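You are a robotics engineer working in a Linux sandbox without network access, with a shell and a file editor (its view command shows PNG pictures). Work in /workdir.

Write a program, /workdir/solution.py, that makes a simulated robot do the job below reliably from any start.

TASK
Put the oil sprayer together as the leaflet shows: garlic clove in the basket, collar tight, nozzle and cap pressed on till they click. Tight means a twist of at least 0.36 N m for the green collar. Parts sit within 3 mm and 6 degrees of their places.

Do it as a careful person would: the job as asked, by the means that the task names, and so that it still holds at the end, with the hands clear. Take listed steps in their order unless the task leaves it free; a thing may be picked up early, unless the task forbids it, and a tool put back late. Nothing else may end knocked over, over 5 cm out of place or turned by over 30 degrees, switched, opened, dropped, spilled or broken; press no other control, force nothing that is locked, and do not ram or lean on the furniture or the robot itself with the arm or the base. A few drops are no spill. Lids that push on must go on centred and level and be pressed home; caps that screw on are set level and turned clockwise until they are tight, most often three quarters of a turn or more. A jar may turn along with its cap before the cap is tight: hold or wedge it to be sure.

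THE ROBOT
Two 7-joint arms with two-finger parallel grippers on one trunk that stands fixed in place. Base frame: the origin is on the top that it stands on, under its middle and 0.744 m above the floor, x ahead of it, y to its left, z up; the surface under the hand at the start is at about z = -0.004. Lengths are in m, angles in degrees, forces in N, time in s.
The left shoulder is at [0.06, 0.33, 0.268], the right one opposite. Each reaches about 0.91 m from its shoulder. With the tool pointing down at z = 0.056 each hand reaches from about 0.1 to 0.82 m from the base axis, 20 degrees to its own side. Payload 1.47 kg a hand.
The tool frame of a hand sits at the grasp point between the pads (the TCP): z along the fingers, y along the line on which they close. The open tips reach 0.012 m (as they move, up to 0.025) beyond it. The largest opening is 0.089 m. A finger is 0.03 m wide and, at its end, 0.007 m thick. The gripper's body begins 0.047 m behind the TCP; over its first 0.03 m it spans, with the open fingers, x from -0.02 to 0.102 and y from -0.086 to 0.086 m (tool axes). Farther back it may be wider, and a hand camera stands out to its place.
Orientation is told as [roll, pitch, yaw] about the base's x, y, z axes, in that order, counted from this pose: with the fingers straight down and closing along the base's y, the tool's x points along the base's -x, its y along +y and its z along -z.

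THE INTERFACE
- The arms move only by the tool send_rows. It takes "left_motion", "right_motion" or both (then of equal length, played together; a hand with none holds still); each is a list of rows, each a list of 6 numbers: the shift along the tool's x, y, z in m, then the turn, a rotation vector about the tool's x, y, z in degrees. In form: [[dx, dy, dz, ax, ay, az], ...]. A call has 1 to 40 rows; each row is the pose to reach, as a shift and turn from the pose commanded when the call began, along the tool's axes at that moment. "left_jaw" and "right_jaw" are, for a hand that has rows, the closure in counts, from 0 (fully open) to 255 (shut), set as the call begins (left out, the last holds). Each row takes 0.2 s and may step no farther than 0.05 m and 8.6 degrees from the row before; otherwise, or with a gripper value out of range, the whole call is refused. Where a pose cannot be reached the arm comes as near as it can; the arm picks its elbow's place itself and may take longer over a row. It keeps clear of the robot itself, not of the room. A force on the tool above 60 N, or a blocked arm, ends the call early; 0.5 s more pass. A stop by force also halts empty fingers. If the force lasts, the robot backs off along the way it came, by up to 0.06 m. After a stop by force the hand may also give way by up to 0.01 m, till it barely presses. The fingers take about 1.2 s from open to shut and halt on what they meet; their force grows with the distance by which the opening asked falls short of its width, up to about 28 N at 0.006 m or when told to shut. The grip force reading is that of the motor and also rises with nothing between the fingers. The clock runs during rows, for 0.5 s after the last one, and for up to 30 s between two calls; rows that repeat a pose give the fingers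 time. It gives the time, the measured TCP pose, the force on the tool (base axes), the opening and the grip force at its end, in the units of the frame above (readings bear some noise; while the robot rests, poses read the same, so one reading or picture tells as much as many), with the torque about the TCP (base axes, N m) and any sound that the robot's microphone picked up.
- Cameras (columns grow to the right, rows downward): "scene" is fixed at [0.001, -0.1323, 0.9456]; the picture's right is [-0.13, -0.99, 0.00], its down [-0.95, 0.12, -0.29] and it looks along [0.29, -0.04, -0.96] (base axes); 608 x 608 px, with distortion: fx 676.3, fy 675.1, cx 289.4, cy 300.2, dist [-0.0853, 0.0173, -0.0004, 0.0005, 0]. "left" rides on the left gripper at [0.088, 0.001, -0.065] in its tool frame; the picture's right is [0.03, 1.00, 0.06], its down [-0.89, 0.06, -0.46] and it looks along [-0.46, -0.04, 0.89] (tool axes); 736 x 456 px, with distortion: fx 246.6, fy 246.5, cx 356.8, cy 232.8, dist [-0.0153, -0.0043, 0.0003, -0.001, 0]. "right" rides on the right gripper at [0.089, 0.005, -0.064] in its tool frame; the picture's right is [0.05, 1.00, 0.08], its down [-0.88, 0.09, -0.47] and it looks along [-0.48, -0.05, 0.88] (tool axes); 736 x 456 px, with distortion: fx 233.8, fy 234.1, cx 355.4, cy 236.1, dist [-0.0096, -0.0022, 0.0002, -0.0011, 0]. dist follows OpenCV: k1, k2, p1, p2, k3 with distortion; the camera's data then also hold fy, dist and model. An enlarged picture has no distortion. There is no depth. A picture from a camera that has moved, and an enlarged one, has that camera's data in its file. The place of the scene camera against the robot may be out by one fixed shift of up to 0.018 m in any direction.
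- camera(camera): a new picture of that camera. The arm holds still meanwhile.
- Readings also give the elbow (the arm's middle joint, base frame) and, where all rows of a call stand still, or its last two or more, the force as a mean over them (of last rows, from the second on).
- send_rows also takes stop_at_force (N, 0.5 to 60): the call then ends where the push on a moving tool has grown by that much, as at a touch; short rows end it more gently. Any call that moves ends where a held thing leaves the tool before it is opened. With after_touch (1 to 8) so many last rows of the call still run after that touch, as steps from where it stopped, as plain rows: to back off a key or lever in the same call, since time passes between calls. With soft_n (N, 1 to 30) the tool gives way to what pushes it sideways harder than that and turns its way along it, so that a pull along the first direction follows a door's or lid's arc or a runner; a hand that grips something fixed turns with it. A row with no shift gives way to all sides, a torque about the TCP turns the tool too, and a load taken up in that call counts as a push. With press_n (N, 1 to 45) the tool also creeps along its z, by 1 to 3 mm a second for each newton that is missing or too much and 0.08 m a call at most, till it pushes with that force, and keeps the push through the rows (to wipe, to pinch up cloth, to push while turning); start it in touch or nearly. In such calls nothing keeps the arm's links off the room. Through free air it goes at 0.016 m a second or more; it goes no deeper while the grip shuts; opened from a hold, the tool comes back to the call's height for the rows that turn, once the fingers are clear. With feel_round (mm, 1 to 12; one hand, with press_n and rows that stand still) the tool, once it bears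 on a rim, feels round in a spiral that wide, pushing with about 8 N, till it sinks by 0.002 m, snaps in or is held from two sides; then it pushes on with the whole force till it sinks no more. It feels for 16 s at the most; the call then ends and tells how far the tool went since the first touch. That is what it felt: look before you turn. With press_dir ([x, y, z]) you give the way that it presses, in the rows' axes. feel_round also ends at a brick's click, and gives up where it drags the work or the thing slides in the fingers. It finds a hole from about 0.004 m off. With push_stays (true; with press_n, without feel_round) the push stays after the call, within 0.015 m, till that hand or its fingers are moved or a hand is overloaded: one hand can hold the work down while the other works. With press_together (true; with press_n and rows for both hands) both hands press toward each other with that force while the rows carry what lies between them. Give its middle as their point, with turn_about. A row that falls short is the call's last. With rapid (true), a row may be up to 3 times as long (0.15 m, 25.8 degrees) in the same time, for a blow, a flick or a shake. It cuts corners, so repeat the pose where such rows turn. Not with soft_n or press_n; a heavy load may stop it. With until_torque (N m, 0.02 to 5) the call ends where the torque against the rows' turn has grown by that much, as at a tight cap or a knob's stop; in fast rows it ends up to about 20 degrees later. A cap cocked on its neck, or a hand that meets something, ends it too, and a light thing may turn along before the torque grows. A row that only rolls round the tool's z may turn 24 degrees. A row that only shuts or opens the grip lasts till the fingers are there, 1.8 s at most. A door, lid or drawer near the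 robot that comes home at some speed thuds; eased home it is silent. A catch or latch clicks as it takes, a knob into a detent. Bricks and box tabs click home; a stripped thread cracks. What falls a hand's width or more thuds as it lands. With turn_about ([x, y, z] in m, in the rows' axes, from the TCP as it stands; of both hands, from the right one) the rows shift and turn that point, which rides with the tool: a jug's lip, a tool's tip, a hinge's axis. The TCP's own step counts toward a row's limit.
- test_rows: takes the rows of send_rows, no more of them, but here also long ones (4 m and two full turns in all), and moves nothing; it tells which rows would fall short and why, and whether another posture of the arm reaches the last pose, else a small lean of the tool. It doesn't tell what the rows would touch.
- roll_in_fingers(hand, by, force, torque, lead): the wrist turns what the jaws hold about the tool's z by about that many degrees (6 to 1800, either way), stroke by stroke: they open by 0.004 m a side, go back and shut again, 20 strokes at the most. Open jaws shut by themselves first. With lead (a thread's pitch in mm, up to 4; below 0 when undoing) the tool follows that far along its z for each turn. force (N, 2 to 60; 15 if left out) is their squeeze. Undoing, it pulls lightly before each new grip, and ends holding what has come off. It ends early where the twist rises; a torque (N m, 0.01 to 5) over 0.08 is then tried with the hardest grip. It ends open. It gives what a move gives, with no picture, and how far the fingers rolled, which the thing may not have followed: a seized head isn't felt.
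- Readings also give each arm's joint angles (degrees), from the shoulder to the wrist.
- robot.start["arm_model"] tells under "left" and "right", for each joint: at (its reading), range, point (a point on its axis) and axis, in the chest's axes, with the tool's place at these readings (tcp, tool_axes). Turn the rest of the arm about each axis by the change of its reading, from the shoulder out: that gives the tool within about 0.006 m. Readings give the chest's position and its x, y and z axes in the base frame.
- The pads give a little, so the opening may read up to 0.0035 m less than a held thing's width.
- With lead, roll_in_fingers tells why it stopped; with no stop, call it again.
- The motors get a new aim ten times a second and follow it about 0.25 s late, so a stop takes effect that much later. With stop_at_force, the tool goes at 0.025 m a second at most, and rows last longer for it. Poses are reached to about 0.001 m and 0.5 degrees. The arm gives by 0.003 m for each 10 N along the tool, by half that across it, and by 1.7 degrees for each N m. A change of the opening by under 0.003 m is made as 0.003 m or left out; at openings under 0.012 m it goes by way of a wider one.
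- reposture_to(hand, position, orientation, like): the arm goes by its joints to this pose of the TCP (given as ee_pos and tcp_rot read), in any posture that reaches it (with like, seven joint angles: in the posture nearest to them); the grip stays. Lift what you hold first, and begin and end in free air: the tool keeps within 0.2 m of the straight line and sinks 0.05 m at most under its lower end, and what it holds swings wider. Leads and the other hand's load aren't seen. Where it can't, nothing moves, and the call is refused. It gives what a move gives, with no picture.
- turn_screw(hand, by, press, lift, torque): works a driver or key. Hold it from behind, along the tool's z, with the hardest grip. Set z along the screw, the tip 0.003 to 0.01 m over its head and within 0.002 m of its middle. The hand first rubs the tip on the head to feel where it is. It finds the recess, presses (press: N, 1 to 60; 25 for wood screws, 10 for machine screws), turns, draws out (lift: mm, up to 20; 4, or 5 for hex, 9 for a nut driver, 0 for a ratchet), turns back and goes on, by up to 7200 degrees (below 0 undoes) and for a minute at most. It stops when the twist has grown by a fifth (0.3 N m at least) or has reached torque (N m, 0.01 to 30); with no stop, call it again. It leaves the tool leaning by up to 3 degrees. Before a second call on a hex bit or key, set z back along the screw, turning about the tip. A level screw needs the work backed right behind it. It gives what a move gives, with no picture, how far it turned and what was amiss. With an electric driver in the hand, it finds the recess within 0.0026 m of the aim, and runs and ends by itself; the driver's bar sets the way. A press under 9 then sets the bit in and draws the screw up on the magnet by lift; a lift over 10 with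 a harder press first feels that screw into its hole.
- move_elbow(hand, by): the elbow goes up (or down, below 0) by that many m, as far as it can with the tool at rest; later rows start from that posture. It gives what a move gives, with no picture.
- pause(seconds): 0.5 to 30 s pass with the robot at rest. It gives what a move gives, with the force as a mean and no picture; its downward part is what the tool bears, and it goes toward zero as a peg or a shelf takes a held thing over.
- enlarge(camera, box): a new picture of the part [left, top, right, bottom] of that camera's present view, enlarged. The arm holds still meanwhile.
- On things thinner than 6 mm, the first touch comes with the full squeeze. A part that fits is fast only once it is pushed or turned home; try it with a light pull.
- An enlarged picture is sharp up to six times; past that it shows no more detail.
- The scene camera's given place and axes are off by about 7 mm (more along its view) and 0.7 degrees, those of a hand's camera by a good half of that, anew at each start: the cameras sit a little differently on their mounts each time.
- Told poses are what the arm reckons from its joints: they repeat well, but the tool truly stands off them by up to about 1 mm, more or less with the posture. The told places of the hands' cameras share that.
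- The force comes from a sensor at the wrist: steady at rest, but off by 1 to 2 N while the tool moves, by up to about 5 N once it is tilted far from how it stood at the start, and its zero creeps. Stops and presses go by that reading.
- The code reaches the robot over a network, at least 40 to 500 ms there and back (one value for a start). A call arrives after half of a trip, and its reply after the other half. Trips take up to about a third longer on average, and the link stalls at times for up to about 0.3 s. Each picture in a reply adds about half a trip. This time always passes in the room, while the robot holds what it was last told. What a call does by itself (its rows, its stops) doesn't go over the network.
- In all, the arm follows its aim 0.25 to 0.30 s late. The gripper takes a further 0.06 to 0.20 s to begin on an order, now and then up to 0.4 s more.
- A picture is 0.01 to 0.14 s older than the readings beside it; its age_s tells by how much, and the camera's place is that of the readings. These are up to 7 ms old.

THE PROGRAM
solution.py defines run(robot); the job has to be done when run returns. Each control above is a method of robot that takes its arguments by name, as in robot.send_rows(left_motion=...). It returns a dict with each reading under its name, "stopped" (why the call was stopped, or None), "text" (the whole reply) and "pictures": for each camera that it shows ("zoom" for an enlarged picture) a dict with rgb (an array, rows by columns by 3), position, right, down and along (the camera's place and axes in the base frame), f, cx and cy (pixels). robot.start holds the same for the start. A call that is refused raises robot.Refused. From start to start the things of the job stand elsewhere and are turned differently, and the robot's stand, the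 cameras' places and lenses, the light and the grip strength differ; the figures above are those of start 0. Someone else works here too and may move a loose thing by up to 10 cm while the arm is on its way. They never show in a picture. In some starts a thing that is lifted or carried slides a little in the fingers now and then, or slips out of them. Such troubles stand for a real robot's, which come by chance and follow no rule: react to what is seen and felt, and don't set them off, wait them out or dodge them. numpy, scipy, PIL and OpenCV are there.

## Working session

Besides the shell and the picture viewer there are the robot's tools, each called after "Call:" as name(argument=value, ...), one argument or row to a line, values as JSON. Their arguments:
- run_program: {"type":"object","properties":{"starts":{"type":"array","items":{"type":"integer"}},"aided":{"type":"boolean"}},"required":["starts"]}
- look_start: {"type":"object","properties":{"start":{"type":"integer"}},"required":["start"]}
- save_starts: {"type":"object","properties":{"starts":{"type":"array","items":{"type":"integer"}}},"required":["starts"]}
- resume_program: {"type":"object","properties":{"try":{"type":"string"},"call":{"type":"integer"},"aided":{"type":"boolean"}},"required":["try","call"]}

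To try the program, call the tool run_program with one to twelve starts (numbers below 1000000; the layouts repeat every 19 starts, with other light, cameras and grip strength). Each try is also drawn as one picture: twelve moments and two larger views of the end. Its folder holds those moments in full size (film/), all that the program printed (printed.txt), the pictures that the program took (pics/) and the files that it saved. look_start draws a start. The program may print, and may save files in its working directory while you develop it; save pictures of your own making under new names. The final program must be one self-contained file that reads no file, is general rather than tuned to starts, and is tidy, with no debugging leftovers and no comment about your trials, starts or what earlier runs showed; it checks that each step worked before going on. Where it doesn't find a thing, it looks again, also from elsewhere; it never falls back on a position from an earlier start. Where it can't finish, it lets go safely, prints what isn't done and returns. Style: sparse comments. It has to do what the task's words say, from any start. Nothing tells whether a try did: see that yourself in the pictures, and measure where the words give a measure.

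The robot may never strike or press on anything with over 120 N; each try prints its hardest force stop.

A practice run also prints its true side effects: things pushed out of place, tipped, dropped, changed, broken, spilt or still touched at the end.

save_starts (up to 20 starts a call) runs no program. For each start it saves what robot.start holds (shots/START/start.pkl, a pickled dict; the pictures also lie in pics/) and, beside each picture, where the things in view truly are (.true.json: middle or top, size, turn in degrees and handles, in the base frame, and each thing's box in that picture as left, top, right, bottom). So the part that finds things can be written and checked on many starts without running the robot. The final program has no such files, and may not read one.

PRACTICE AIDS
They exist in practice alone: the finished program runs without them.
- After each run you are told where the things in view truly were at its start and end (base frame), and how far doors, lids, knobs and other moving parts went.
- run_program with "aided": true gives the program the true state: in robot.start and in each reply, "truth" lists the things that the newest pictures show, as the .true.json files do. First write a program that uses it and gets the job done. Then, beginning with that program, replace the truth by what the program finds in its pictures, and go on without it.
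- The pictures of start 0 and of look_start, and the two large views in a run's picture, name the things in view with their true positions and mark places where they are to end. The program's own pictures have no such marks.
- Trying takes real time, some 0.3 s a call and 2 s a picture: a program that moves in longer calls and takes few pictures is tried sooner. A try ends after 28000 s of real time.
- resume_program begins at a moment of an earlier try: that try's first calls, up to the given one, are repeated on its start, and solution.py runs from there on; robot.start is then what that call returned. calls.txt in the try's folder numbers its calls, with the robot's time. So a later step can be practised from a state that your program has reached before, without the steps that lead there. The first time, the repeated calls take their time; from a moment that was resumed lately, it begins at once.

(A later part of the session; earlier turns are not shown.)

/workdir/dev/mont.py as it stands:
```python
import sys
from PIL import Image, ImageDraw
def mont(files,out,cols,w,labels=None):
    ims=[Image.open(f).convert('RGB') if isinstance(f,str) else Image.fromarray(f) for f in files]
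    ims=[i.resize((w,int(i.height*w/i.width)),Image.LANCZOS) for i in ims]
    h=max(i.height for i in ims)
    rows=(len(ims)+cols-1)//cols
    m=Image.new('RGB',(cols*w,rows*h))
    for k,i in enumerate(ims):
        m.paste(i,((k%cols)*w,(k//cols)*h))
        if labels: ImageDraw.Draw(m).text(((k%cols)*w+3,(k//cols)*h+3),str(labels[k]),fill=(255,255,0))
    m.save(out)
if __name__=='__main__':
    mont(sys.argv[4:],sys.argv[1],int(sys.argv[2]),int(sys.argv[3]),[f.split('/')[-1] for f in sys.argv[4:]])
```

```bash
cd /workdir && cat src/d_scene.py src/e_plan.py
```

```text
from c_part import *

AREA = np.array([[0.08, -0.78], [0.62, 0.30]])
TILES = [np.array([x, y]) for x in np.arange(0.13, 0.56, 0.064) for y in np.arange(-0.72, 0.2, 0.064)]


def raised_edges(views, table, cell=0.002):
    """Points of edges above the table: where the pictures agree when laid on a plane of that height."""
    shape = tuple(np.round((AREA[1] - AREA[0]) / cell).astype(int))
    pictures = [np.dstack([cv2.GaussianBlur(view.rgb, (0, 0), 1.2), 255 * view.open_mask()]) for view in views]
    best, height = np.zeros(shape, np.float32), np.zeros(shape)
    for z in np.arange(0, 0.125, 0.003):
        total, (own, count) = np.zeros(shape + (6,), np.float32), np.zeros((2,) + shape, np.float32)
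        for view, picture in zip(views, pictures):
            flat = view.flatten(picture, np.r_[AREA[0], table + z], cell, shape)
            tones, seen = tone(flat[..., :3]), cv2.erode(flat[..., 3], None) == 255
            slope = np.dstack([cv2.Sobel(tones, -1, *d, scale=0.35) for d in ((1, 0), (0, 1))])
            power = np.einsum("ijk,ijk->ij", slope, slope)
            gain = seen / (power + 0.15 ** 2)
            total += slope * np.sqrt(gain)[..., None]
            own += power * gain
            count += seen
        agreement = cv2.blur((np.sum(total ** 2, 2) - own) / (count * (count - 1) + 4), (3, 3))
        height[agreement > best] = z
        best = np.maximum(best, agreement)
        if z < 0.004:
            grain = best
    raised = (height > 0.008) & (best > 0.42) & (best > grain + 0.15)
    raised = ndimage.binary_propagation(raised & (best > 0.56), mask=raised) & (best > 0.9 * cv2.dilate(best, None))
    return np.column_stack([AREA[0] + cell * np.argwhere(raised), table + height[raised]])


def leaflet_faces(features, table):
    """Points on the leaflets that lean back along the table's far side."""
    lean = np.tan(np.radians(25))
    x, y, z = (features - table * UP)[(features[:, 2] > table + 0.03) & (features[:, 0] > 0.35)].T
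    front, points = x - lean * z, [np.zeros((0, 3))]
    for at in np.arange(*AREA[:, 1], 0.008) if len(x) > 30 else ():
        near = np.argsort(np.abs(y - at))[:30]
        heights = np.r_[0.003, 0.01:0.28:0.01]
        points.append(np.column_stack([np.median(front[near]) + lean * heights, 0 * heights + at, table + heights]))
    return np.vstack(points)


def columns(tops, table):
    """The points, each with others below it down to the table."""
    points = np.vstack([tops - drop * UP for drop in np.arange(0, 0.35, 0.015)])
    return points[points[:, 2] > table]


def robot_posts():
    circle = np.array([toward(heading) for heading in range(-120, 121, 8)])
    return np.vstack([[x, y, 0.33] + radius * circle
                      for x, y, radius in ((0.06, -0.33, 0.063), (0.06, 0.33, 0.063), (0.0, -0.014, 0.07))])


def leaning(tilt, heading):
    return turn("yz", [tilt, heading])[:, 2]


class Scene:
    """Where the parts and the other things are."""

    def __init__(self):
        self.table = self.white = None
        self.scale = 1.0
        self.parts = {}
        self.stack = ["bottle"]
        self.fixtures = np.zeros((0, 3))

    def cloud(self, without=()):
        return np.vstack([self.fixtures] + [part.skin(0.005) for part in self.others(*without)])

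    def others(self, *names):
        return [part for name, part in self.parts.items() if name not in names]

    def update(self, part):
        """Notes where a part is; what is assembled moves as one."""
        if part.name in self.stack and part.name in self.parts:
            shift = (part.middle - self.parts[part.name].middle) * [1, 1, 0]
            self.parts.update({name: self.parts[name].moved(shift) for name in self.stack})
        self.parts[part.name] = part

    def resting(self, name, spot, axis, scale=None):
        part = Part(name, scale or self.scale, axis=axis)
        return part.moved(np.r_[spot[:2] - part.middle[:2], self.table - part.lowest])

    def judge(self, part, views, others=(), shaded=False):
        """How well edges and colour bear the part out; from about 0.3 on it is there."""
        low, high = np.array(COLOURS[part.name]).T
        seen = colour(part, views, others) - self.white
        off = np.maximum(np.maximum(low - seen, seen - high) - shaded * np.array([0.08, 0.12, 1]), 0)
        return match(part, views, np.zeros((1, 3)), others)[0] - off @ [1.5, 1.5, 0.5]

    def peaks(self, name, views, spots, axes, lifts=(0,), cell=0.002, scale=None):
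        """The best poses of a part on the table round the spots, best first."""
        shifts, found = grid(0.032, cell), []
        for spot in spots:
            poses = [self.resting(name, spot, axis, scale).moved(lift * UP) for axis in axes for lift in lifts]
            spacing = (2 * poses[0].radius + poses[0].height) / 14
            scores = np.array([match(pose, views, shifts, (), cell, spacing) for pose in poses])
            best = scores.max(0).reshape(round(len(shifts) ** 0.5), -1)
            for i in np.flatnonzero((best == ndimage.maximum_filter(best, round(0.026 / cell))) & (best > 0.05)):
                found.append((best.flat[i], poses[scores[:, i].argmax()].moved(shifts[i])))
        return sorted(found, key=lambda peak: -peak[0])

    def measure(self, views, features):
        """Takes the light's colour, the table's height and the size of the parts from the first pictures."""
        seen = shades(np.vstack([view.rgb[::8, ::8].reshape(-1, 3) for view in views]))
        self.white = np.median(seen[seen[:, 2] >= np.percentile(seen[:, 2], 70)], 0)
        low = features[features[:, 2] < 0.02, 2]
        self.table = np.median(low[np.abs(low - np.median(low)) < 0.005])
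        tall = [peak for name in ("basket", "bottle") for scale in (0.92, 0.96, 1.0, 1.04, 1.08)
                for peak in self.peaks(name, views, TILES, [UP], cell=0.004, scale=scale)[:1]]
        sized = [fit(part, views, freedoms([0.003, 0.003, 0.0003], growth=0.03), reach=0.003) for _, part in tall]
        self.scale = max(sized, key=lambda part: self.judge(part, views)).scale

    def candidates(self, name, views):
        axes = [toward(heading) for heading in range(0, 180, 36)] if name == "clove" else [UP]
        lifts = (0, 0.005) if name in ("pump", "basket") else (0,)
        play = freedoms([0.002, 0.002, 0.0015], [0, 0, 20])
        parts = [fit(part, views, play, part.middle) for _, part in self.peaks(name, views, TILES, axes, lifts)
                 [:8 if name in ("clove", "nozzle") else 3]]
        return [(self.judge(part, views), part) for part in parts]

    def survey(self, views, features):
        """Finds the bottle and the loose parts anew; a washer that looks like the clove is told apart."""
        if self.table is None:
            self.measure(views, features)
        names = [name for name in SECTIONS if name not in self.stack[1:]]
        found = {}
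        for score, part in sorted((c for name in names for c in self.candidates(name, views)), key=lambda c: -c[0]):
            taken = any(np.linalg.norm((part.middle - other.middle)[:2]) < 0.8 * (part.radius + other.radius)
                        for other in found.values())
            if part.name not in found and not taken and score > {"clove": 0.2, "washer": 0.42}.get(part.name, 0.27):
                found[part.name] = part
        for name in names:
            if name in found:
                self.update(found[name])
            elif name != "bottle" or len(self.stack) == 1:
                self.parts.pop(name, None)
        tops = raised_edges(views, self.table)
        for part in self.parts.values():
            tops = tops[cKDTree(part.skin(0.003)[:, :2]).query(tops[:, :2])[0] > 0.008]
        tops[tops[:, 2] > self.table + 0.07, 2] += 0.02
        self.fixtures = np.vstack([columns(np.vstack([tops, robot_posts()]), self.table),
                                   leaflet_faces(features, self.table)])

    def locate(self, poses, shifts, views, play, others=(), pivot=None):
        """The part as the pictures show it near the poses, of which the first is the likeliest, and its score."""
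        scores = np.array([match(pose, views, shifts, others) for pose in poses])
        starts = [poses[i].moved(shifts[scores[i].argmax()]) for i in np.argsort(-scores.max(1))[:6]]
        parts = [fit(start, views, play, pivot, others) for start in poses[:1] + starts]
        scores = np.array([self.judge(part, views, others, shaded=True) for part in parts])
        best = np.argmax(scores - [0.3 * np.linalg.norm(part.axis - poses[0].axis) for part in parts])
        return parts[best], scores[best]

    def locate_held(self, part, view):
        """A held part may have slid along the fingers or tipped; one held by a thin rim also sideways."""
        position, axes, gap = view.hand
        pivot = position + axes[:, 2] * (tip_reach(gap) - 0.006)
        thin, soft = part.name in ("basket", "seal"), part.name in ("clove", "seal")
        poses = [part.moved(0, Rotation.from_rotvec(axes @ [roll, pitch, 0], degrees=True).as_matrix(), pivot)
                 for roll in ((0, -4, 4) if thin else (0,)) for pitch in (0, -2, 2, -5, 5, -9, 9, -14, 14)]
        sideways = 4 if thin else 1
        shifts = np.mgrid[0:1, -sideways:sideways + 1, -9:10].reshape(3, -1).T * 0.001 @ axes.T
        play = freedoms([0.0005, 0.001, 0.002], [2 if thin else 0.3, 2, 0.3], 0.02 if soft else 0.003, axes)
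        return self.locate(poses, shifts, [view], play, pivot=pivot)
from d_scene import *

# In mm: width and fingertip height of the grip on the standing part, width and height of the grip on the
# fallen part, the part that it goes onto, and the height of its foot when it sits there.
Step = namedtuple("Step", "width tips side_width side_height onto seat")
STEPS = {
    "bottle": Step(42, 104, 58, 62, None, 0),
    "basket": Step(40.2, 99, 33, 62, "bottle", 14),
    "clove": Step(16.3, 2, 16.3, 12, "basket", 120),
    "seal": Step(41, 3, 41, 8, "basket", 115),
    "pump": Step(15, 44.5, 39, 41, "seal", 86),
    "collar": Step(52, 8, 52, 14, "pump", 115.5),
    "nozzle": Step(16, 4, 16, 10, "pump", 147.4),
    "cap": Step(42, 14, 42, 22, "collar", 133),
}
Option = namedtuple("Option", "merit position heading pitch swing", defaults=[0])
Hold = namedtuple("Hold", "merit clearance position heading")
OPENING = 0.012
LEVEL = 89.5
LEVEL_POSTURE = [4, 53, 47, 134, 131, 59, 150]


def standing(part):
    return part.name == "clove" or part.tilt < 12


def grip_width(part):
    step = STEPS[part.name]
    return (step.width if standing(part) else step.side_width) * 0.001 * part.scale


def top_grips(part):
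    """Ways to take a standing part, or the clove, from above."""
    tips, reach = STEPS[part.name].tips * 0.001 * part.scale, tip_reach(grip_width(part))
    floor = tips - 0.001 if part.name == "pump" else 0.0015
    headings = range(-180, 180, 10)
    if part.name == "clove":
        headings = bearing(part.axis) + np.array([0, 180])
    for pitch in (0, -10, 10, -17, 17, -24, 24, -31, 31):
        height = part.lowest + max(tips, floor + 0.015 * np.sin(np.radians(abs(pitch))))
        for heading in headings:
            position = np.r_[part.middle[:2], height] - reach * attitude(heading, pitch)[:, 2]
            yield Option(-0.0003 * abs(pitch), position, heading, pitch)


def side_grips(part, table):
    """Ways to take a fallen part so that pitching the hand by swing brings it upright, or nearer to that."""
    width, height = grip_width(part), STEPS[part.name].side_height * 0.001 * part.scale
    contact = part.foot + height * part.axis
    full = part.tilt if part.tilt < 105 else 105 if part.name == "seal" else part.tilt - 90
    for lean in range(0, 360, 20) if part.tilt > 168 else [bearing(part.axis)]:
        for heading, swing in ((lean, full), (lean + 180, -full), (lean, 0), (lean + 180, 0)):
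            after = Part(part.name, part.scale, axis=leaning(part.tilt - abs(swing), 0))
            for pitch in (p for p in range(-35, 71, 5) if -38 < p + swing < 91 and (swing or abs(p) < 21)):
                axes, later, ways = attitude(heading, pitch), attitude(heading, pitch + swing), []
                for across in (-0.011, -0.006, 0, 0.006, 0.011):
                    for depth in (0.001, 0.0025, 0.004, 0.007, 0.01):
                        offset = np.array([across, 0, tip_reach(width) - depth])
                        drop = hand_depth(later, width) + later[2] @ offset - height * after.axis[2] + after.lowest
                        if contact[2] - axes[2] @ offset - hand_depth(axes, width) > table + 0.001 and drop < 0.008:
                            merit = (0.6 * depth - 0.2 * abs(across) - 0.6 * max(drop, 0) + 0.018 * bool(swing)
                                     - 0.0001 * max(abs(pitch), abs(pitch + swing)))
                            ways.append(Option(merit, contact - axes @ offset, heading, pitch, swing))
                if ways:
                    yield max(ways, key=lambda way: way.merit)


def ranked(arm, options, cloud, gap):
    """The options that suit the arm, each with the hand's clearance, best first."""
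    options, scored = list(options), []
    tree = cKDTree(cloud[:, :2])
    for option in options:
        near = cloud[tree.query_ball_point(option.position[:2], 0.14 + 0.002 * abs(option.pitch))]
        clearance = hand_clearance(near, option.position, attitude(option.heading, option.pitch), gap)
        twist = abs(arm.wrist_angle(option.position, option.heading))
        score = min(clearance, 0.014) - 0.02 * (clearance <= 0) + option.merit - 0.00002 * twist
        scored.append((score, clearance, option))
    for _, clearance, option in sorted(scored, key=lambda s: -s[0]):
        if arm.suits(option.position, option.heading, option.pitch):
            yield clearance, option


def grip_clearance(arm, part, cloud):
    return next(ranked(arm, top_grips(part), cloud, grip_width(part) + OPENING), [-1])[0]


def best_hold(arm, bottle, cloud):
    """The best way for the left hand to reach in level and hold the bottle's body."""
    holds = [Hold(-1, -1, None, None)]
    for heading in range(-115, -60, 5):
        axes = attitude(heading, LEVEL)
        position = bottle.foot + 0.085 * bottle.scale * UP - 0.01 * axes[:, 2]
        clearance = hand_clearance(cloud, position, axes, FULL_GAP)
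        for last in (150, 162):
            q, margin = arm.chain.solve(position, axes, LEVEL_POSTURE[:6] + [last], 6)
            if margin > 6 and arm.radius(arm.chain.forward(q)[2][4]) > 0.235:
                merit = min(clearance, 0.015) + 0.0003 * min(margin, 20) - 0.00005 * abs(heading + 85)
                holds.append(Hold(merit - 0.02 * (clearance <= 0), clearance, position, heading))
    return max(holds, key=lambda hold: hold.merit)


def crossing_height(arm, part, spot, cloud, table):
    """How high the part's underside must be on its way to the spot."""
    way = np.array([part.middle] + [at for at, _ in arm.route(part.middle, np.r_[spot, part.middle[2]], 0.01)])
    under = cKDTree(way[:, :2]).query(cloud[:, :2])[0] < part.radius + 0.008
    return cloud[under, 2].max(initial=table) + 0.02


def free_spots(arm, cloud, near):
    """Spots in easy reach with the room round each, the roomiest and nearest first."""
    spots = np.mgrid[0.18:0.43:0.02, -0.6:-0.03:0.02].reshape(2, -1).T
    spots = spots[np.abs(np.linalg.norm(spots - arm.base[:2], axis=1) - 0.315) < 0.085]
    room = cKDTree(cloud[:, :2]).query(spots)[0]
    order = np.argsort(0.05 * np.linalg.norm(spots - near[:2], axis=1) - np.minimum(room, 0.09))
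    return spots[order], room[order]


def work_spot(scene, right, left):
    """Where the bottle can be held and filled and is in no part's way; None if that is where it stands."""
    names, bottle = list(STEPS), scene.parts["bottle"]

    def ease(spot):
        there = bottle.moved(np.r_[spot - bottle.foot[:2], 0])
        least = min(0.006, best_hold(left, there, scene.cloud(names[:6])).clearance)
        for n, name in enumerate(names):
            if least > 0 and n and np.linalg.norm(scene.parts[name].middle[:2] - spot) < 0.18:
                cloud = scene.cloud(names[:n + 1])
                beside = grip_clearance(right, scene.parts[name], np.vstack([cloud, there.skin(0.005)]))
                if beside < min(least, grip_clearance(right, scene.parts[name], cloud)):
                    least = beside
        return least

    if right.radius(bottle.foot) > 0.195 and ease(bottle.foot[:2]) > 0.003:
        return None
    cloud, choices = scene.cloud(["bottle"]), []
    for spot, room in zip(*free_spots(right, cloud, bottle.foot)):
        if room > bottle.radius + 0.008 and spot[1] > -0.42:
            lift = crossing_height(right, bottle, spot, cloud, scene.table)
            choices.append((min(room, 0.07) - 0.2 * lift - 0.05 * np.linalg.norm(spot - bottle.foot[:2]), spot))
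    best = (0, None)
    for _, spot in sorted(choices, key=lambda choice: -choice[0]):
        best = max(best, (ease(spot), spot), key=lambda choice: choice[0])
        if best[0] >= 0.006:
            break
    return best[1]
```

```bash
cd /workdir && cat dev/aided1.py
```

```text
import sys,pickle,time; sys.path.insert(0,'/workdir/src')
import warnings; warnings.simplefilter('ignore')
from a_motion_old import *
np.set_printoptions(precision=4,suppress=True,linewidth=200)
NAMES='bottle basket clove seal pump collar nozzle cap'.split()
def brief(r,h='right'):
    std=('stopped','text','clock','truth','pictures','chest position','chest axes','stops so far')
    ex={k[:60]:str(v)[:200] for k,v in r.items() if k not in std and not k.startswith(('left_','right_','stopped in')) and 'joints allow' not in k}
    f=lambda v,m=1,d=1:' '.join(f'{x*m:.{d}f}' for x in v)
    st=(r['stopped'] or '').split('; the commanded')[0].replace('the force on the tool changed by as much as was asked','touch').replace('stopped in ','')
    return f"{r['clock']} {h[0]} [{f(r[h+'_ee_pos'],1000)}] [{f(r[h+'_tcp_rot'])}] F[{f(r[h+'_contact_force'])}] T[{f(r[h+'_wrist_torque'],1,2)}] g{r[h+'_finger_gap']*1000:.1f} q[{f(r[h+'_joint angles'],1,0)}] {st} {ex or ''}"
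class DevLink(Link):
    n=0
    def __init__(s,robot):
        super().__init__(robot); s.truth={}; s.up(robot.start); s.log=open('log.txt','w'); s.shots=[]
    def up(s,r):
        for t in r.get('truth',[]):
            n=t['name'].split()[-1]; s.truth[n if n in NAMES and t['name'] in ('garlic oil bottle','infuser basket','peeled garlic clove','blue seal','white pump','green collar','green nozzle','steel cap') else t['name']]=t
    def call(s,name,**a):
        t1=time.time(); r=super().call(name,**a); s.n+=1; s.up(r)
        h='left' if 'left_motion' in a or a.get('hand')=='left' else 'right'
        t=s.truth.get(getattr(s,'watch',None))
        print(s.n,'(%.1f)'%(time.time()-t1),name,brief(r,h) if 'right_ee_pos' in r else r['text'][:150].replace('\n',' ') if name=='test_rows' else '',(s.watch,t['centre'],t['yaw'],t['tilt']) if t else '',file=s.log,flush=True)
        return r
G=dict(bottle=(.042,.104,.118),basket=(.040,.099,.107),clove=(.016,.002,.014),seal=(.041,.004,.011),pump=(.015,.045,.071),collar=(.052,.008,.032),nozzle=(.016,.004,.017),cap=(.042,.014,.039))
SEAT=dict(basket=(.118,.014),clove=(.121,.119),seal=(.121,.115),pump=(.126,.086),collar=(.157,.117),nozzle=(.157,.1474),cap=(.165,.133))
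def cloud_of(truth,skip,z0):
    P=[]
    for n,t in truth.items():
        if n in skip: continue
        w,l,h=t['size']; c=np.array(t['centre']); top=t['foot_top_z'][1]
        X,Y=np.meshgrid(np.linspace(-w/2,w/2,int(w/.005)+2),np.linspace(-l/2,l/2,int(l/.005)+2))
        m=np.hypot(X,Y)<=w/2+.001 if abs(w-l)<.002 and 'holder' not in n else np.ones(X.shape,bool)
        xy=np.c_[X[m],Y[m],0*X[m]]@turn('z',t['yaw']).T+c; xy[:,2]=top
        if 'leaflet' in n:
            d=Y[m]*np.sign(turn('z',t['yaw'])[0,1])+l/2; xy[:,2]=np.minimum(z0+d*2.14,top); xy=xy[d<.13]
            P.append(xy)
        else:
            for z in np.arange(top,z0,-.012): P.append(xy*[1,1,0]+[0,0,z])
    a=np.radians(np.arange(-100,101,5))
    for z in np.arange(0,.33,.015): P.append(np.c_[.06+.063*np.cos(a),-.33+.063*np.sin(a),z+0*a])
    return np.vstack(P)
def run(robot):
  L=DevLink(robot); t0=time.time()
  try:
    r=Arm(L,'right'); l=Arm(L,'left'); T=L.truth; st=robot.start; c0=st['pictures']['right']
    R0=r.axes; cp=R0.T@(c0['position']-r.position); cR=R0.T@np.c_[c0['right'],c0['down'],c0['along']]
    def snap(tag,box):
        q=L.call('enlarge',camera='right',box=[int(v) for v in box])
        L.shots.append(dict(tag=tag,n=L.n,p=r.position,R=r.axes,gap=r.gap,truth=dict(T),pic={k:v for k,v in q['pictures']['zoom'].items() if k!='rgb'}))
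    def look(tag,P,span):
        d=cR.T@(r.axes.T@(P-r.position)-cp); f=c0['f']
        hh=min(227,max(38,span/2*f/d[2])); ww=hh*736/456
        u=np.clip(c0['cx']+f*d[0]/d[2],ww,736-ww); v=np.clip(c0['cy']+f*d[1]/d[2],hh,456-hh)
        snap(tag,[u-ww,v-hh,u+ww,v+hh])
    l.go(np.array([0.33,0.42,0.36]))
    r.rise(0.38); P=np.array([0.3,-0.6,0.36]); r.reposture(P,attitude(-90),r.posture(P,-90,0,False)[0])
    for x,y,h,pitch in ((0.30,-0.62,-90,0),(0.35,-0.46,-90,25),(0.28,-0.36,-90,0),(0.40,-0.46,0,0),(0.30,-0.56,90,25),(0.37,-0.33,90,0),(0.28,-0.30,90,25),(0.33,-0.02,90,0),(0.27,0.08,90,25),(0.39,-0.14,0,0),(0.35,-0.10,-90,25)):
        r.glide(np.array([x,y,0.30]),h,pitch,hold=1)
        f=c0['f']; v=c0['cy']-(f*0.15 if pitch==0 else f*0.1); hh=f*228/400; ww=f*368/400; v=max(v,hh)
        snap('survey',[c0['cx']-ww,v-hh,c0['cx']+ww,v+hh])
    print('survey',time.time()-t0)
    z0=T['bottle']['foot_top_z'][0]; k=T['bottle']['size'][2]/.118
    full=True
    def foot(n): return np.r_[T[n]['centre'][:2],T[n]['foot_top_z'][0]]
    def options(n,c,gap,heads,pitches):
        cl=cloud_of(T,[n],z0); cl=cl[np.linalg.norm(cl[:,:2]-c[:2],axis=1)<.25]; out=[]
        for pitch in pitches:
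            for h in heads:
                A=attitude(h,pitch); p=c-tip_reach(gap-.016)*A[:,2]+UP*.015*abs(np.sin(np.radians(pitch)))
                cc=hand_clearance(cl,p,A,gap); rr=np.linalg.norm((p-r.base)[:2])
                for fl in (False,True):
                    if abs(r.wrist_angle(p,h,fl))>140 or (not fl and (rr<(.23 if p[2]<.1 else .195) or r.radius(foot('bottle'))<.195)) or r.radius(p+A@[.112,0,-.08])<.1 or r.radius(p+A@[0,0,-.1])<.127: continue
                    out.append((min(cc,.018)-.0004*abs(pitch)-.005*fl-.00002*abs(r.wrist_angle(p,h,fl)),cc,p,h,pitch,fl))
        return sorted(out,key=lambda o:-o[0])
    for n in NAMES[1:]:
        L.watch=n
        w,th,H=np.array(G[n])*k; gap=w+.016
        for att in range(3):
            c=foot(n)
            heads=[wrap(T[n]['yaw']+a) for a in (0,180)] if n=='clove' else range(-180,180,15)
            for i,(sc,cc,p,h,pitch,fl) in enumerate(options(n,c+UP*th,gap,heads,(0,-15,15))[:6]):
                A=attitude(h,pitch); hover=np.r_[p[:2],max(TRAVEL_Z,p[2]+.1)]
                r.travel(hover,h,pitch,fl,gap=gap,hold=1)
                if r.reaches((p,A)): break
            print(n,'option',i,round(cc,4),p,h,pitch,fl)
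            look(n+' hover',c+UP*H/2,.22)
            if np.linalg.norm(foot(n)-c)>.003: print('MOVED before hover',n,c,foot(n)); continue
            r.go(p+UP*(H-th+.02),A,hold=1)
            look(n+' close',c+UP*H*.7,max(.07,H*.9))
            if np.linalg.norm(foot(n)-c)>.003: print('MOVED after hover',n,c,foot(n)); r.go(hover); continue
            break
        s=r.move(p,A,stop_at_force=4)
        if s or np.linalg.norm(foot(n)-c)>.003: print('TOUCH/MOVED',n,s,c,foot(n))
        r.jaws(0); r.held_gap=r.gap
        rel=lambda:(r.axes.T@(T[n]['centre']-r.position)*1000).round(1)
        print(n,'grip',r.gap,rel())
        hang=r.position[2]-c[2]; ent,seat=np.array(SEAT[n])*k
        up=max(TRAVEL_Z,z0+ent+hang+.025)
        r.go(p+UP*(up-p[2]),step=.03); print(n,'lift',rel(),T[n]['tilt'])
        W=foot('bottle'); rr=np.linalg.norm((W-r.base)[:2]); fl2=fl
        hs=[a for a in range(-180,180,15) if abs(r.wrist_angle(W,a,fl2))<130 and r.radius(W+.112*toward(a))>.11]; cl=cloud_of(T,[n,'bottle']+NAMES[1:NAMES.index(n)],z0)
        h2=max(hs,key=lambda a:min(.03,hand_clearance(cl,W+UP*(seat+hang),attitude(a,pitch),gap))-1e-5*abs(wrap(a-h)))
        A2=attitude(h2,pitch); inh=r.axes.T@(foot(n)-r.position)
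        r.travel(W+UP*(up-hang-z0)-A2@inh,h2,pitch,fl2,hold=1); print(n,'over',rel(),T[n]['tilt'])
        look(n+' held',foot(n)+UP*H*.7,max(.07,H*.9))
        if np.linalg.norm(foot('bottle')-W)>.003: print('MOVED bottle',W,foot('bottle'))
        W=foot('bottle'); look(n+' target',W+UP*(ent-.015),.1)
        if n in('nozzle','cap') and not full:
            if n=='cap': break
            r.travel(hover,h,pitch,fl); r.move(p+UP*.002,A); r.jaws(gap); r.go(hover); continue
        inh=r.axes.T@(foot(n)-r.position)
        r.go(W+UP*(ent+.004)-A2@inh,A2,within=.0005)
        if T[n]['tilt']>2 and n!='clove': print('TILTED',T[n]); 
        s=r.move(W+UP*(seat-.002)-A2@inh,A2,step=.005,stop_at_force=4)
        print(n,'down',s[-40:],(foot(n)-W)*1000-[0,0,seat*1000],rel(),T[n]['tilt'])
        if n in('nozzle','cap'):
            L.heard.clear(); p1=r.position
            for i in range(16):
                r.move(np.r_[p1[:2],r.position[2]-.002],A2)
                if L.heard or r.read('contact_force')[2]>46 or r.position[2]<p1[2]-.013: break
            print(n,'push',L.heard,r.read('contact_force'),(foot(n)-W)*1000-[0,0,seat*1000],rel())
            r.move(np.r_[p1[:2],r.position[2]+.0004*r.read('contact_force')[2]],A2)
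        r.jaws(gap); r.go(r.position+UP*.05,hold=1)
        look(n+' after',W+UP*(seat+H-.015),.1)
        print(n,'after',(foot(n)-W)*1000-[0,0,seat*1000],T[n]['tilt'],(foot('bottle')-W)*1000,round(time.time()-t0))
        if n=='collar' and full:
            r.travel(r.base+[.26,-.2,.3],-90,0,False)
            W=foot('bottle'); cl=cloud_of(T,NAMES[:6],z0); cl=cl[np.linalg.norm(cl[:,:2]-r.base[:2],axis=1)>.07]; opts=[]
            for az in range(-115,-60,5):
                B=attitude(az,89.5); pl=W+UP*.085*k-.010*B[:,2]
                for j7 in (150,162):
                    q,mg=l.chain.solve(pl,B,[4,53,47,134,131,59,j7],6)
                    if mg>6 and np.linalg.norm((l.chain.forward(q)[2][4]-l.base)[:2])>.235: cc=hand_clearance(cl,pl,B,.089,.28); opts.append((min(cc,.02)+.0005*min(mg,20)-.00005*abs(az+85),cc,mg,az,pl,B,q))
            if not opts: print('NO HOLD'); full=False; continue
            _,cc,mg,az,pl,B,q=max(opts,key=lambda o:o[0]); print('hold',round(cc,4),mg,az,q.round())
            if cc<.002: print('HOLD BLOCKED'); full=False; continue
            P=np.array([.28,0,.3]); B0=attitude(-90,89.5)
            l.go(np.array([.33,.25,.36])); l.reposture(P,B0,l.chain.solve(P,B0,[4,53,47,134,131,59,150],6)[0])
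            pre=pl*[1,1,0]+UP*.21
            l.go(pre,B); l.go(pl+UP*.0,B); l.jaws(0)
            W=foot('bottle'); rr=np.linalg.norm((W-r.base)[:2]); fl=rr<.19
            hi=az+55; lo=az-55
            if not fl: lo=max(lo,bearing(W-r.base)-150)
            pc=W+UP*(.117*k+th+tip_reach(w))
            r.travel(pc+UP*.08,hi,0,fl,gap=w+.012); r.go(pc+UP*.03); r.move(pc,stop_at_force=5)
            print('stroke',hi,lo,r.reaches((pc-UP*.01,attitude(hi)),(pc-UP*.01,attitude(lo))))
            tot=0;s=''
            for i in range(3):
                q=L.call('roll_in_fingers',hand='right',by=1800,force=15,torque=.5,lead=2.5*k); print(q['text'][:3000])
                if T[n]['foot_top_z'][0]-z0<.1095*k: break
            r.jaws(0)
            for j in range(2):
                s=r.send([[0,0,0,0,0,1.*(j+1)] for j in range(15)],until_torque=.45); print('check',T[n]['yaw'],brief(L.now))
            print('screwed',i,tot,s[-50:],r.read('wrist_torque'),(foot(n)-W)*1000/k,round(time.time()-t0))
            r.jaws(w+.016); r.rise(.25); look('collar tight',W+UP*.13,.1)
            l.jaws(FULL_GAP); l.go(pre); l.go(P+[0.04,.08,0],B0)
    print('DONE',time.time()-t0)
  except Failed as e:
    print('FAILED',L.n,repr(e),getattr(L,'watch',0),r.position)
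    if isinstance(e,Lost):
        L.call('pause',seconds=2); r.jaws(FULL_GAP); r.rise(.3); L.call('camera',camera='right');L.call('camera',camera='scene'); print(T[L.watch])
  finally:
    pickle.dump((L.shots,{k:v for k,v in robot.start.items() if k!='pictures'},{k:v for k,v in c0.items() if k!='rgb'}),open('out.pkl','wb')); print(' '*3000)
```

```bash
cd /workdir && cat src/a_motion.py; cat dev/data.py; cat /tmp/p1.py; cat solution.py
```

```text
"""Assembles the oil sprayer: basket, clove, seal, pump, collar, nozzle and cap go onto the bottle.

The right hand finds the parts with its camera and fits them; the left hand holds the bottle
while the collar is screwed tight. Lengths are in m and angles in degrees unless noted.
"""
from collections import namedtuple

import cv2
import numpy as np
from scipy import ndimage
from scipy.spatial import cKDTree
from scipy.spatial.transform import Rotation

UP = np.array([0.0, 0.0, 1.0])
DOWN = np.diag([-1.0, 1.0, -1.0])
FULL_GAP = 0.0889
TRAVEL_Z = 0.23


class Failed(Exception):
    """A step did not work."""


class Lost(Failed):
    """The held part has left the fingers."""


def wrap(angle):
    return (angle + 180) % 360 - 180


def unit(v):
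    return v / np.maximum(np.linalg.norm(v, axis=-1, keepdims=True), 1e-12)


def bearing(v):
    return np.degrees(np.arctan2(v[1], v[0]))


def turn(axis, angle):
    return Rotation.from_euler(axis, angle, degrees=True).as_matrix()


def toward(heading):
    return turn("z", heading)[:, 0]


def attitude(heading, pitch=0):
    """Tool axes with the camera's side toward heading; pitch swings the fingers to that side."""
    return turn("z", heading + 180) @ DOWN @ turn("y", pitch)


def angles_of(axes):
    return wrap(bearing(axes[:, 1]) + 90), np.degrees(np.arctan2(axes[2, 0], -axes[2, 2]))


def tip_reach(gap):
    """How far the fingertips stand beyond the TCP; they swing on a parallelogram."""
    return np.sqrt(0.055 ** 2 - (0.035465 - (FULL_GAP - gap) / 2) ** 2) - 0.030039


def hand_boxes(gap):
    """The hand as boxes in tool axes: x from, x to, |y| from, |y| to, and z at their front."""
    half, tip = gap / 2, tip_reach(gap)
    return np.array([[-0.015, 0.015, half, half + 0.007, tip],
                     [-0.015, 0.015, half, half + 0.014, tip - 0.008],
                     [-0.012, 0.012, 0, half + 0.030, tip - 0.038],
                     [-0.012, 0.012, 0, max(0.058, half + 0.042), -0.032],
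                     [-0.021, 0.021, 0, 0.052, -0.045],
                     [-0.055, 0.000, 0, 0.025, -0.077],
                     [-0.032, 0.032, 0, 0.048, -0.077],
                     [0.000, 0.113, 0, 0.020, -0.058]])


def hand_depth(axes, gap):
    """How far the hand reaches below its TCP."""
    boxes = hand_boxes(gap)
    return -np.min(boxes[:, :2] * axes[2, 0] + boxes[:, 4:] * axes[2, 2])


def hand_clearance(cloud, position, axes, gap):
    """Least distance from the points to the hand and wrist; below zero if some lie inside."""
    x, y, z = ((cloud - position) @ axes).T
    near = (np.abs(x - 0.03) < 0.11) & (np.abs(y) < 0.11) & (z < 0.05) & (z > -0.28)
    x, y, z, boxes = x[near, None], np.abs(y[near, None]), z[near, None], hand_boxes(gap)
    dx = np.maximum(np.maximum(boxes[:, 0] - x, x - boxes[:, 1]), 0)
    dy = np.maximum(np.maximum(boxes[:, 2] - y, y - boxes[:, 3]), 0)
    distance = np.sqrt((dx ** 2 + dy ** 2 + np.maximum(z - boxes[:, 4], 0) ** 2).min(1))
    return distance.min(initial=0.025) - 1e-4 * np.sum(distance == 0)


class Chain:
    """Kinematics of one arm, used to choose among its postures."""

    def __init__(self, model, chest):
        self.axis = unit(np.array(model["axis"], float))
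        self.point = np.array(model["point"]) + chest
        self.tcp = np.array(model["tcp"]) + chest
        self.tool = np.array(model["tool_axes"]).T
        self.at = np.array(model["at"])
        self.low, self.high = np.array(model["range"], float).T

    def forward(self, q):
        turns = Rotation.from_rotvec(self.axis * np.radians(q - self.at)[:, None]).as_matrix()
        rot, shift, points, axes = np.eye(3), np.zeros(3), [], []
        for joint, point, axis in zip(turns, self.point, self.axis):
            points.append(rot @ point + shift)
            axes.append(rot @ axis)
            shift = shift + rot @ (point - joint @ point)
            rot = rot @ joint
        return rot @ self.tcp + shift, rot @ self.tool, np.array(points), np.array(axes)

    def solve(self, position, axes, seed, fixed):
        """Joint angles with one joint kept as seeded, and their least margin to the limits."""
        q = np.array(seed, float)
        for _ in range(80):
            at, tool, points, joint_axes = self.forward(q)
            error = np.r_[position - at, 0.2 * Rotation.from_matrix(axes @ tool.T).as_rotvec()]
            if np.linalg.norm(error) < 3e-4:
                q[::2] = wrap(q[::2])
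                return q, np.minimum(q - self.low, self.high - q).min()
            jac = np.vstack([np.cross(joint_axes, at - points).T, 0.2 * joint_axes.T])
            jac[:, fixed] = 0
            step = jac.T @ np.linalg.solve(jac @ jac.T + 1e-5 * np.eye(6), error)
            q += np.degrees(step * min(1, 0.2 / np.abs(step).max()))
        return q, -99.0


class Link:
    """Calls the robot and keeps its latest readings and the sounds heard."""

    def __init__(self, robot):
        self.robot = robot
        self.now = robot.start
        self.heard = []

    def call(self, name, **args):
        try:
            reply = getattr(self.robot, name)(**args)
        except self.robot.Refused as refusal:
            raise Failed(f"{name} was refused: {refusal}") from None
        if "right_ee_pos" in reply:
            self.now = reply
        if reply.get("heard"):
            self.heard.append(str(reply["heard"]))
        return reply


class Arm:
    """One arm, moved by poses in the base frame."""

    def __init__(self, link, side):
        start = link.robot.start
        self.link, self.side = link, side
        self.chain = Chain(start["arm_model"][side], np.array(start["chest position"]))
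        self.base = self.chain.point[0] * [1, 1, 0]
        self.held_gap = None

    def read(self, name):
        return np.array(self.link.now[f"{self.side}_{name}"], float)

    @property
    def position(self):
        return self.read("ee_pos")

    @property
    def axes(self):
        return turn("xyz", self.read("tcp_rot")) @ DOWN

    @property
    def gap(self):
        return float(self.read("finger_gap"))

    def row(self, position, axes):
        now = self.axes
        twist = Rotation.from_matrix(now.T @ axes).as_rotvec(degrees=True)
        return np.r_[now.T @ (position - self.position), twist]

    def send(self, rows, gap=None, **options):
        """Plays the rows and tells why they were stopped, if they were."""
        options[f"{self.side}_motion"] = np.asarray(rows, float).tolist()
        if gap is not None:
            options[f"{self.side}_jaw"] = int(np.clip(255 * (1 - gap / FULL_GAP), 0, 255))
        stopped = self.link.call("send_rows", **options)["stopped"] or ""
        if self.held_gap and ("left the tool" in stopped or self.gap < 0.3 * self.held_gap):
            self.held_gap = None
            raise Lost("the part slipped out of the fingers")
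        return stopped

    def jaws(self, gap):
        self.held_gap = None
        self.send([np.zeros(6)], gap=gap)

    def move(self, position, axes=None, step=0.035, hold=0, **options):
        axes = self.axes if axes is None else axes
        while True:
            row = self.row(position, axes)
            count = int(np.ceil(max(1, np.linalg.norm(row[:3]) / step, np.linalg.norm(row[3:]) / 8)))
            rows = [row * min(1, (i + 1) / count) for i in range(count + hold)]
            stopped = self.send(rows[:40], **options)
            if stopped or len(rows) <= 40:
                return stopped

    def go(self, position, axes=None, within=0.004, **options):
        """A move through free air that has to arrive."""
        axes = self.axes if axes is None else axes
        for _ in range(3):
            if self.move(position, axes, **options):
                raise Failed(f"the {self.side} hand met something on its way")
            miss = self.row(position, axes)
            if np.linalg.norm(miss[:3]) < within and np.linalg.norm(miss[3:]) < 2:
                return
        if np.linalg.norm(miss[:3]) > 0.004 or np.linalg.norm(miss[3:]) > 2:
            raise Failed(f"the {self.side} hand fell short of its goal")

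    def reaches(self, *poses):
        rows = [self.row(*pose).tolist() for pose in poses]
        return "fall short" not in self.link.call("test_rows", **{f"{self.side}_motion": rows})["text"]

    def reposture(self, position, axes, like):
        roll_pitch_yaw = Rotation.from_matrix(axes @ DOWN).as_euler("xyz", degrees=True)
        self.link.call("reposture_to", hand=self.side, position=[float(v) for v in position],
                       orientation=roll_pitch_yaw.tolist(), like=[float(v) for v in like])

    def posture(self, position, heading, pitch=0):
        """Joint angles with the elbow up, and their least margin to the limits."""
        az = bearing(position - self.base)
        return self.chain.solve(position, attitude(heading, pitch), [az, -30, 0, 150, 0, 60, wrap(az - heading)], 2)

    def wrist_angle(self, position, heading):
        """Roughly the last joint's angle from the middle of its range."""
        return wrap(heading - bearing(position - self.base))

    def radius(self, position):
        return np.linalg.norm((position - self.base)[..., :2], axis=-1)

    def suits(self, position, heading, pitch):
        """Whether the pose is within the joints' ranges and keeps the hand off the arm's own base."""
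        axes = attitude(heading, pitch)
        return (abs(self.wrist_angle(position, heading)) < 145
                and self.radius(position + axes @ [0.112, 0, -0.08]) > 0.105
                and self.radius(position + axes @ [0, 0, -0.1]) > 0.13
                and self.posture(position, heading, pitch)[1] > 4)

    def route(self, start, goal, step=0.035, least=1):
        """Points on a way that bends round the arm's own base, each with the share of its main leg done."""
        def outside(point):
            return point + (point - self.base) * [1, 1, 0] * max(0, 0.22 / self.radius(point) - 1)

        def leg(a, b, count=0):
            count = int(np.ceil(max(count, np.linalg.norm(b - a) / step)))
            return [(a + (b - a) * (i + 1) / count, (i + 1) / count) for i in range(count)]

        return ([(at, 0) for at, _ in leg(start, outside(start))]
                + [(outside(at), share) for at, share in leg(outside(start), outside(goal), least)]
                + [(at, 1) for at, _ in leg(outside(goal), goal)])

    def glide(self, position, heading, pitch=0, gap=None):
        """Travels through free air, turning the way that the wrist allows."""
        start, (heading0, pitch0) = self.position, angles_of(self.axes)
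        sweep = (bearing(position - self.base) + self.wrist_angle(position, heading)
                 - bearing(start - self.base) - self.wrist_angle(start, heading0))
        way = self.route(start, position, 0.02 if self.held_gap else 0.035, 1 + np.hypot(sweep, pitch - pitch0) // 7.8)
        poses = [(at, attitude(heading0 + sweep * t, pitch0 + (pitch - pitch0) * t)) for at, t in way + way[-1:]]
        for first in range(0, len(poses), 22):
            chunk = poses[first:first + 22]
            if self.send([self.row(*pose) for pose in chunk], gap=gap):
                raise Failed(f"the {self.side} hand met something on its way")
            miss = self.row(*chunk[-1])
            if np.linalg.norm(miss[:3]) > 0.004 or np.linalg.norm(miss[3:]) > 0.75:
                self.go(*chunk[-1])

    def rise(self, height):
        if self.position[2] < height - 0.002:
            self.move(np.r_[self.position[:2], height], step=0.025)

    def straighten(self):
        """Takes up the plain posture in the open air in front of the arm."""
        spot = self.base + [0.25, -0.22, 0.36]
        self.rise(0.38)
        self.reposture(spot, attitude(-90), self.posture(spot, -90)[0])

    def travel(self, position, heading, pitch=0, gap=None):
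        self.rise(min(0.3, position[2]))
        q = self.read("joint angles")
        if not self.held_gap and (abs(q[2]) > 60 or abs(q[4]) > 120):
            self.straighten()
        self.glide(position, heading, pitch, gap)
import pickle,glob,json,os,sys,numpy as np,cv2
sys.path.insert(0,'/workdir/src')
np.set_printoptions(precision=4,suppress=True,linewidth=200)
from mont import mont
RUNS={int(d.split('start')[1]):d for d in sorted(glob.glob('/workdir/runs/01[456]_*'))}
def load(s,tags=None):
    d=RUNS[s] if isinstance(s,int) else '/workdir/runs/'+s
    shots,start,c0=pickle.load(open(d+'/out.pkl','rb')); out=[]
    for q,f in zip(shots,sorted(glob.glob(d+'/pics/*zoom.png'))):
        if tags and not any(t in q['tag'] for t in tags): continue
        q['pic']['rgb']=cv2.imread(f)[...,::-1].copy(); out.append(q)
    return out,start,c0
def view(q,mount=np.zeros(6)):
    from b_view import View
    v=View(q['pic'],q['p'],q['R'],q['gap'],mount); v.truth=q['truth']; v.tag=q['tag']; return v
def foot(t): return np.r_[t['centre'][:2],t['foot_top_z'][0]]
def survey(s):
    from b_view import calibrate
    S,st,c0=load(s,['survey']); V=[view(q) for q in S]; f=f'/workdir/dev/cache/{s}.pkl'
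    if not os.path.exists(f):
        m,P=calibrate(V); pickle.dump((m,P,[v.offset for v in V]),open(f,'wb'))
    m,P,o=pickle.load(open(f,'rb'))
    for v,x in zip(V,o): v.correct(x)
    return V,m,P,S[-1]['truth']
def kz(T):
    return np.mean([T['bottle']['size'][2]/.118,T['basket']['size'][2]/.107]),np.mean([T[n]['foot_top_z'][0] for n in ('bottle','basket','seal','collar','cap','nozzle')])
def draw(v,parts,img=None,up=1,others=()):
    img=cv2.resize(v.rgb,None,fx=up,fy=up,interpolation=cv2.INTER_CUBIC) if img is None else img
    for p in parts:
        P,D,W=p.outline(v.origin,max(.001,5/up/v.pixels_per_m(p.middle)),[o for o in others if o is not p]); m=v.shows(P)
        for q,w in zip((v.project(P[m])+.5)*up-.5,W[m]): cv2.circle(img,(int(q[0]*16),int(q[1]*16)),14,(255,0,255) if w>W.max()*.9 else (0,255,255),-1,cv2.LINE_AA,4)
    return img
def scene(s,fresh=False):
    from d_scene import Scene
    V,m,P,T=survey(s); f=f'/workdir/dev/cache/scene{s}.pkl'
    if fresh or not os.path.exists(f):
        sc=Scene(); sc.survey(V,P); pickle.dump(sc,open(f,'wb'))
    return pickle.load(open(f,'rb')),V,m,T
import sys,time; sys.path.insert(0,'/workdir/dev')
from data import *
from e_plan import *
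cv2.setNumThreads(1)
for s in sorted(RUNS)[:19][int(sys.argv[1])::2]:
    sc,V,m,T=scene(s,len(sys.argv)>2); k,z0=kz(T)
    class R: start=pickle.load(open(RUNS[s]+'/out.pkl','rb'))[1]
    r=Arm(Link(R),'right'); l=Arm(Link(R),'left'); t0=time.time()
    bad=[n for n in STEPS if n not in sc.parts or np.linalg.norm((sc.parts[n].middle-T[n]['centre'])[:2])>.003]
    sp=work_spot(sc,r,l); b=sc.parts['bottle']; o='%2d %s dk%.1f %s '%(s,bad,(sc.scale/k-1)*100,'stay' if sp is None else '%s h%.2f'%(sp,crossing_height(r,b,sp,sc.cloud(['bottle']),sc.table)))
    if sp is not None: sc.update(b.moved(np.r_[sp-b.foot[:2],0]))
    N=list(STEPS); h=best_hold(l,sc.parts['bottle'],sc.cloud(N[:6])); o+='hold %.0f/%s'%(h.clearance*1e3,h.heading)
    for i,n in enumerate(N):
        p=sc.parts[n] if i else b
        if not i and sp is None: continue
        c,op=next(ranked(r,top_grips(p),sc.cloud(N[1:i]+[n]),grip_width(p)+OPENING),(-1,None))
        o+=' %s %.0f%s'%(n[:3],c*1e3,'/p%d'%op.pitch if op and op.pitch else '')
    print(o,'%.0fs'%(time.time()-t0),flush=True)
import sys; sys.path.insert(0,'/workdir/dev')
from aided1 import run
```

View /workdir/start0/pics/000_scene.png

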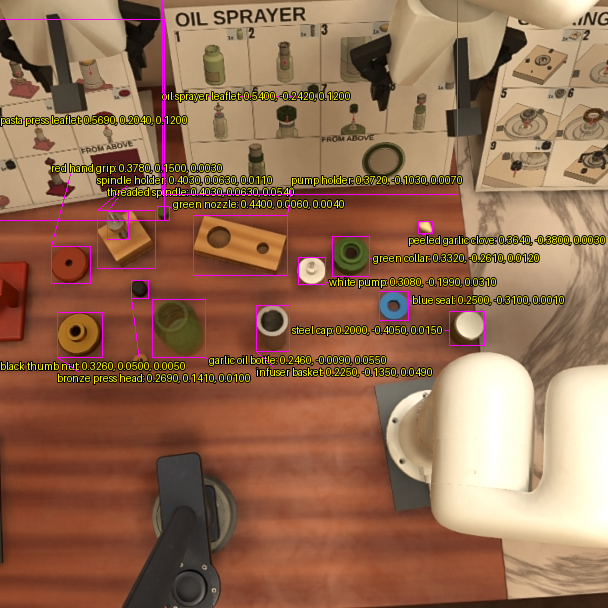

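```bash
cd /workdir; ls runs | tail -22; cat runs/015_start11/printed.txt | cut -c1-220 | head -80; sed -n 28,60p runs/015_start11/log.txt | cut -c1-230
```

```text
012_start12
013_start7
014_start1
014_start2
015_start3
015_start4
015_start5
015_start6
015_start7
015_start8
016_start10
016_start11
016_start12
016_start13
016_start14
016_start15
016_start16
016_start17
016_start18
016_start19
016_start22
016_start9cat: runs/015_start11/printed.txt: No such file or directory
sed: can't read runs/015_start11/log.txt: No such file or directory
```

```bash
cd /workdir && cat /tmp/v11b.py; cat dev/mont.py; tail -75 runs/015_start11/log.txt | cut -c1-210
```

```text
import sys,time; sys.path.insert(0,'/workdir/dev')
from data import *
from d_scene import *
N='bottle basket seal pump collar nozzle cap'.split()
TG=dict(basket='bottle',clove='basket',seal='basket',pump='seal',collar='pump',nozzle='pump',cap='collar')
E={}
for s in sorted(RUNS):
    sc,V,m,T=scene(s); k,z0=kz(T); K={n:sc.scale for n in SECTIONS}
    for q in load(s,['close','held','hover','target'])[0]:
        n,kind=q['tag'].split(); v=view(q,m)
        if kind=='target': n=TG[n]
        t=v.truth[n]
        if (s,q['tag'])==(16,'clove held'): continue
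        A=attitude(angles_of(q['R'])[0])
        p=Part(n,K[n],axis=UP if n!='clove' else toward(t['yaw']+12)); p0=p.moved(t['centre']-p.middle); p=p0.moved(UP*(sc.table-z0))
        oth=[Part(x,k,foot(v.truth[x])) for x in N if x!=n]
        if not v.shows(p.top[None])[0] and kind!='held': continue
        def loc(p):
            if kind=='held':
                return sc.locate_held(p.moved(UP*np.random.uniform(-.005,.005)),v)
            if kind=='after': return sc.locate([p.moved(UP*d) for d in (0,.002,.004,.006)],grid(.005,.001),[v],freedoms([.002,.002,.003],[3,3,0]),oth,p.top)
            return sc.locate([p],grid(.012,.001),[v],freedoms([.003,.003,.0005],[0,0,20],.01 if kind=='close' and n!='clove' else .003),oth,p.middle)
        f,c=loc(p)
        if kind=='close': K[n]=f.scale
        c2=max(loc(p.moved(A[:,1]*sg*(p.radius+.017)))[1] for sg in (1,-1)) if kind in('hover','close','target') else 0
        E.setdefault((kind,n),[]).append(np.r_[(f.middle-p0.middle)@A*1000,(f.scale/k-1)*100,f.tilt-t['tilt'],c,c2])
        if n!='clove' and (t['tilt']>1 or f.tilt>2.5): print(s,q['tag'],t['tilt'],round(f.tilt,1),(f.axis@A*57.3)[:2].round(1),end='; ')
print(); np.set_printoptions(precision=1)
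for kk,x in sorted(E.items(),key=str): x=np.array(x); print('%-14s'%' '.join(kk),np.mean(x,0)[:5],np.std(x,0)[:5],'true %.2f..%.2f false %.2f'%(x[:,5].min(),x[:,5].max(),x[:,6].max()))
import sys
from PIL import Image, ImageDraw
def mont(files,out,cols,w,labels=None):
    ims=[Image.open(f).convert('RGB') if isinstance(f,str) else Image.fromarray(f) for f in files]
    ims=[i.resize((w,int(i.height*w/i.width)),Image.LANCZOS) for i in ims]
    h=max(i.height for i in ims)
    rows=(len(ims)+cols-1)//cols
    m=Image.new('RGB',(cols*w,rows*h))
    for k,i in enumerate(ims):
        m.paste(i,((k%cols)*w,(k//cols)*h))
        if labels: ImageDraw.Draw(m).text(((k%cols)*w+3,(k//cols)*h+3),str(labels[k]),fill=(255,255,0))
    m.save(out)
if __name__=='__main__':
    mont(sys.argv[4:],sys.argv[1],int(sys.argv[2]),int(sys.argv[3]),[f.split('/')[-1] for f in sys.argv[4:]])tail: cannot open 'runs/015_start11/log.txt' for reading: No such file or directory
```

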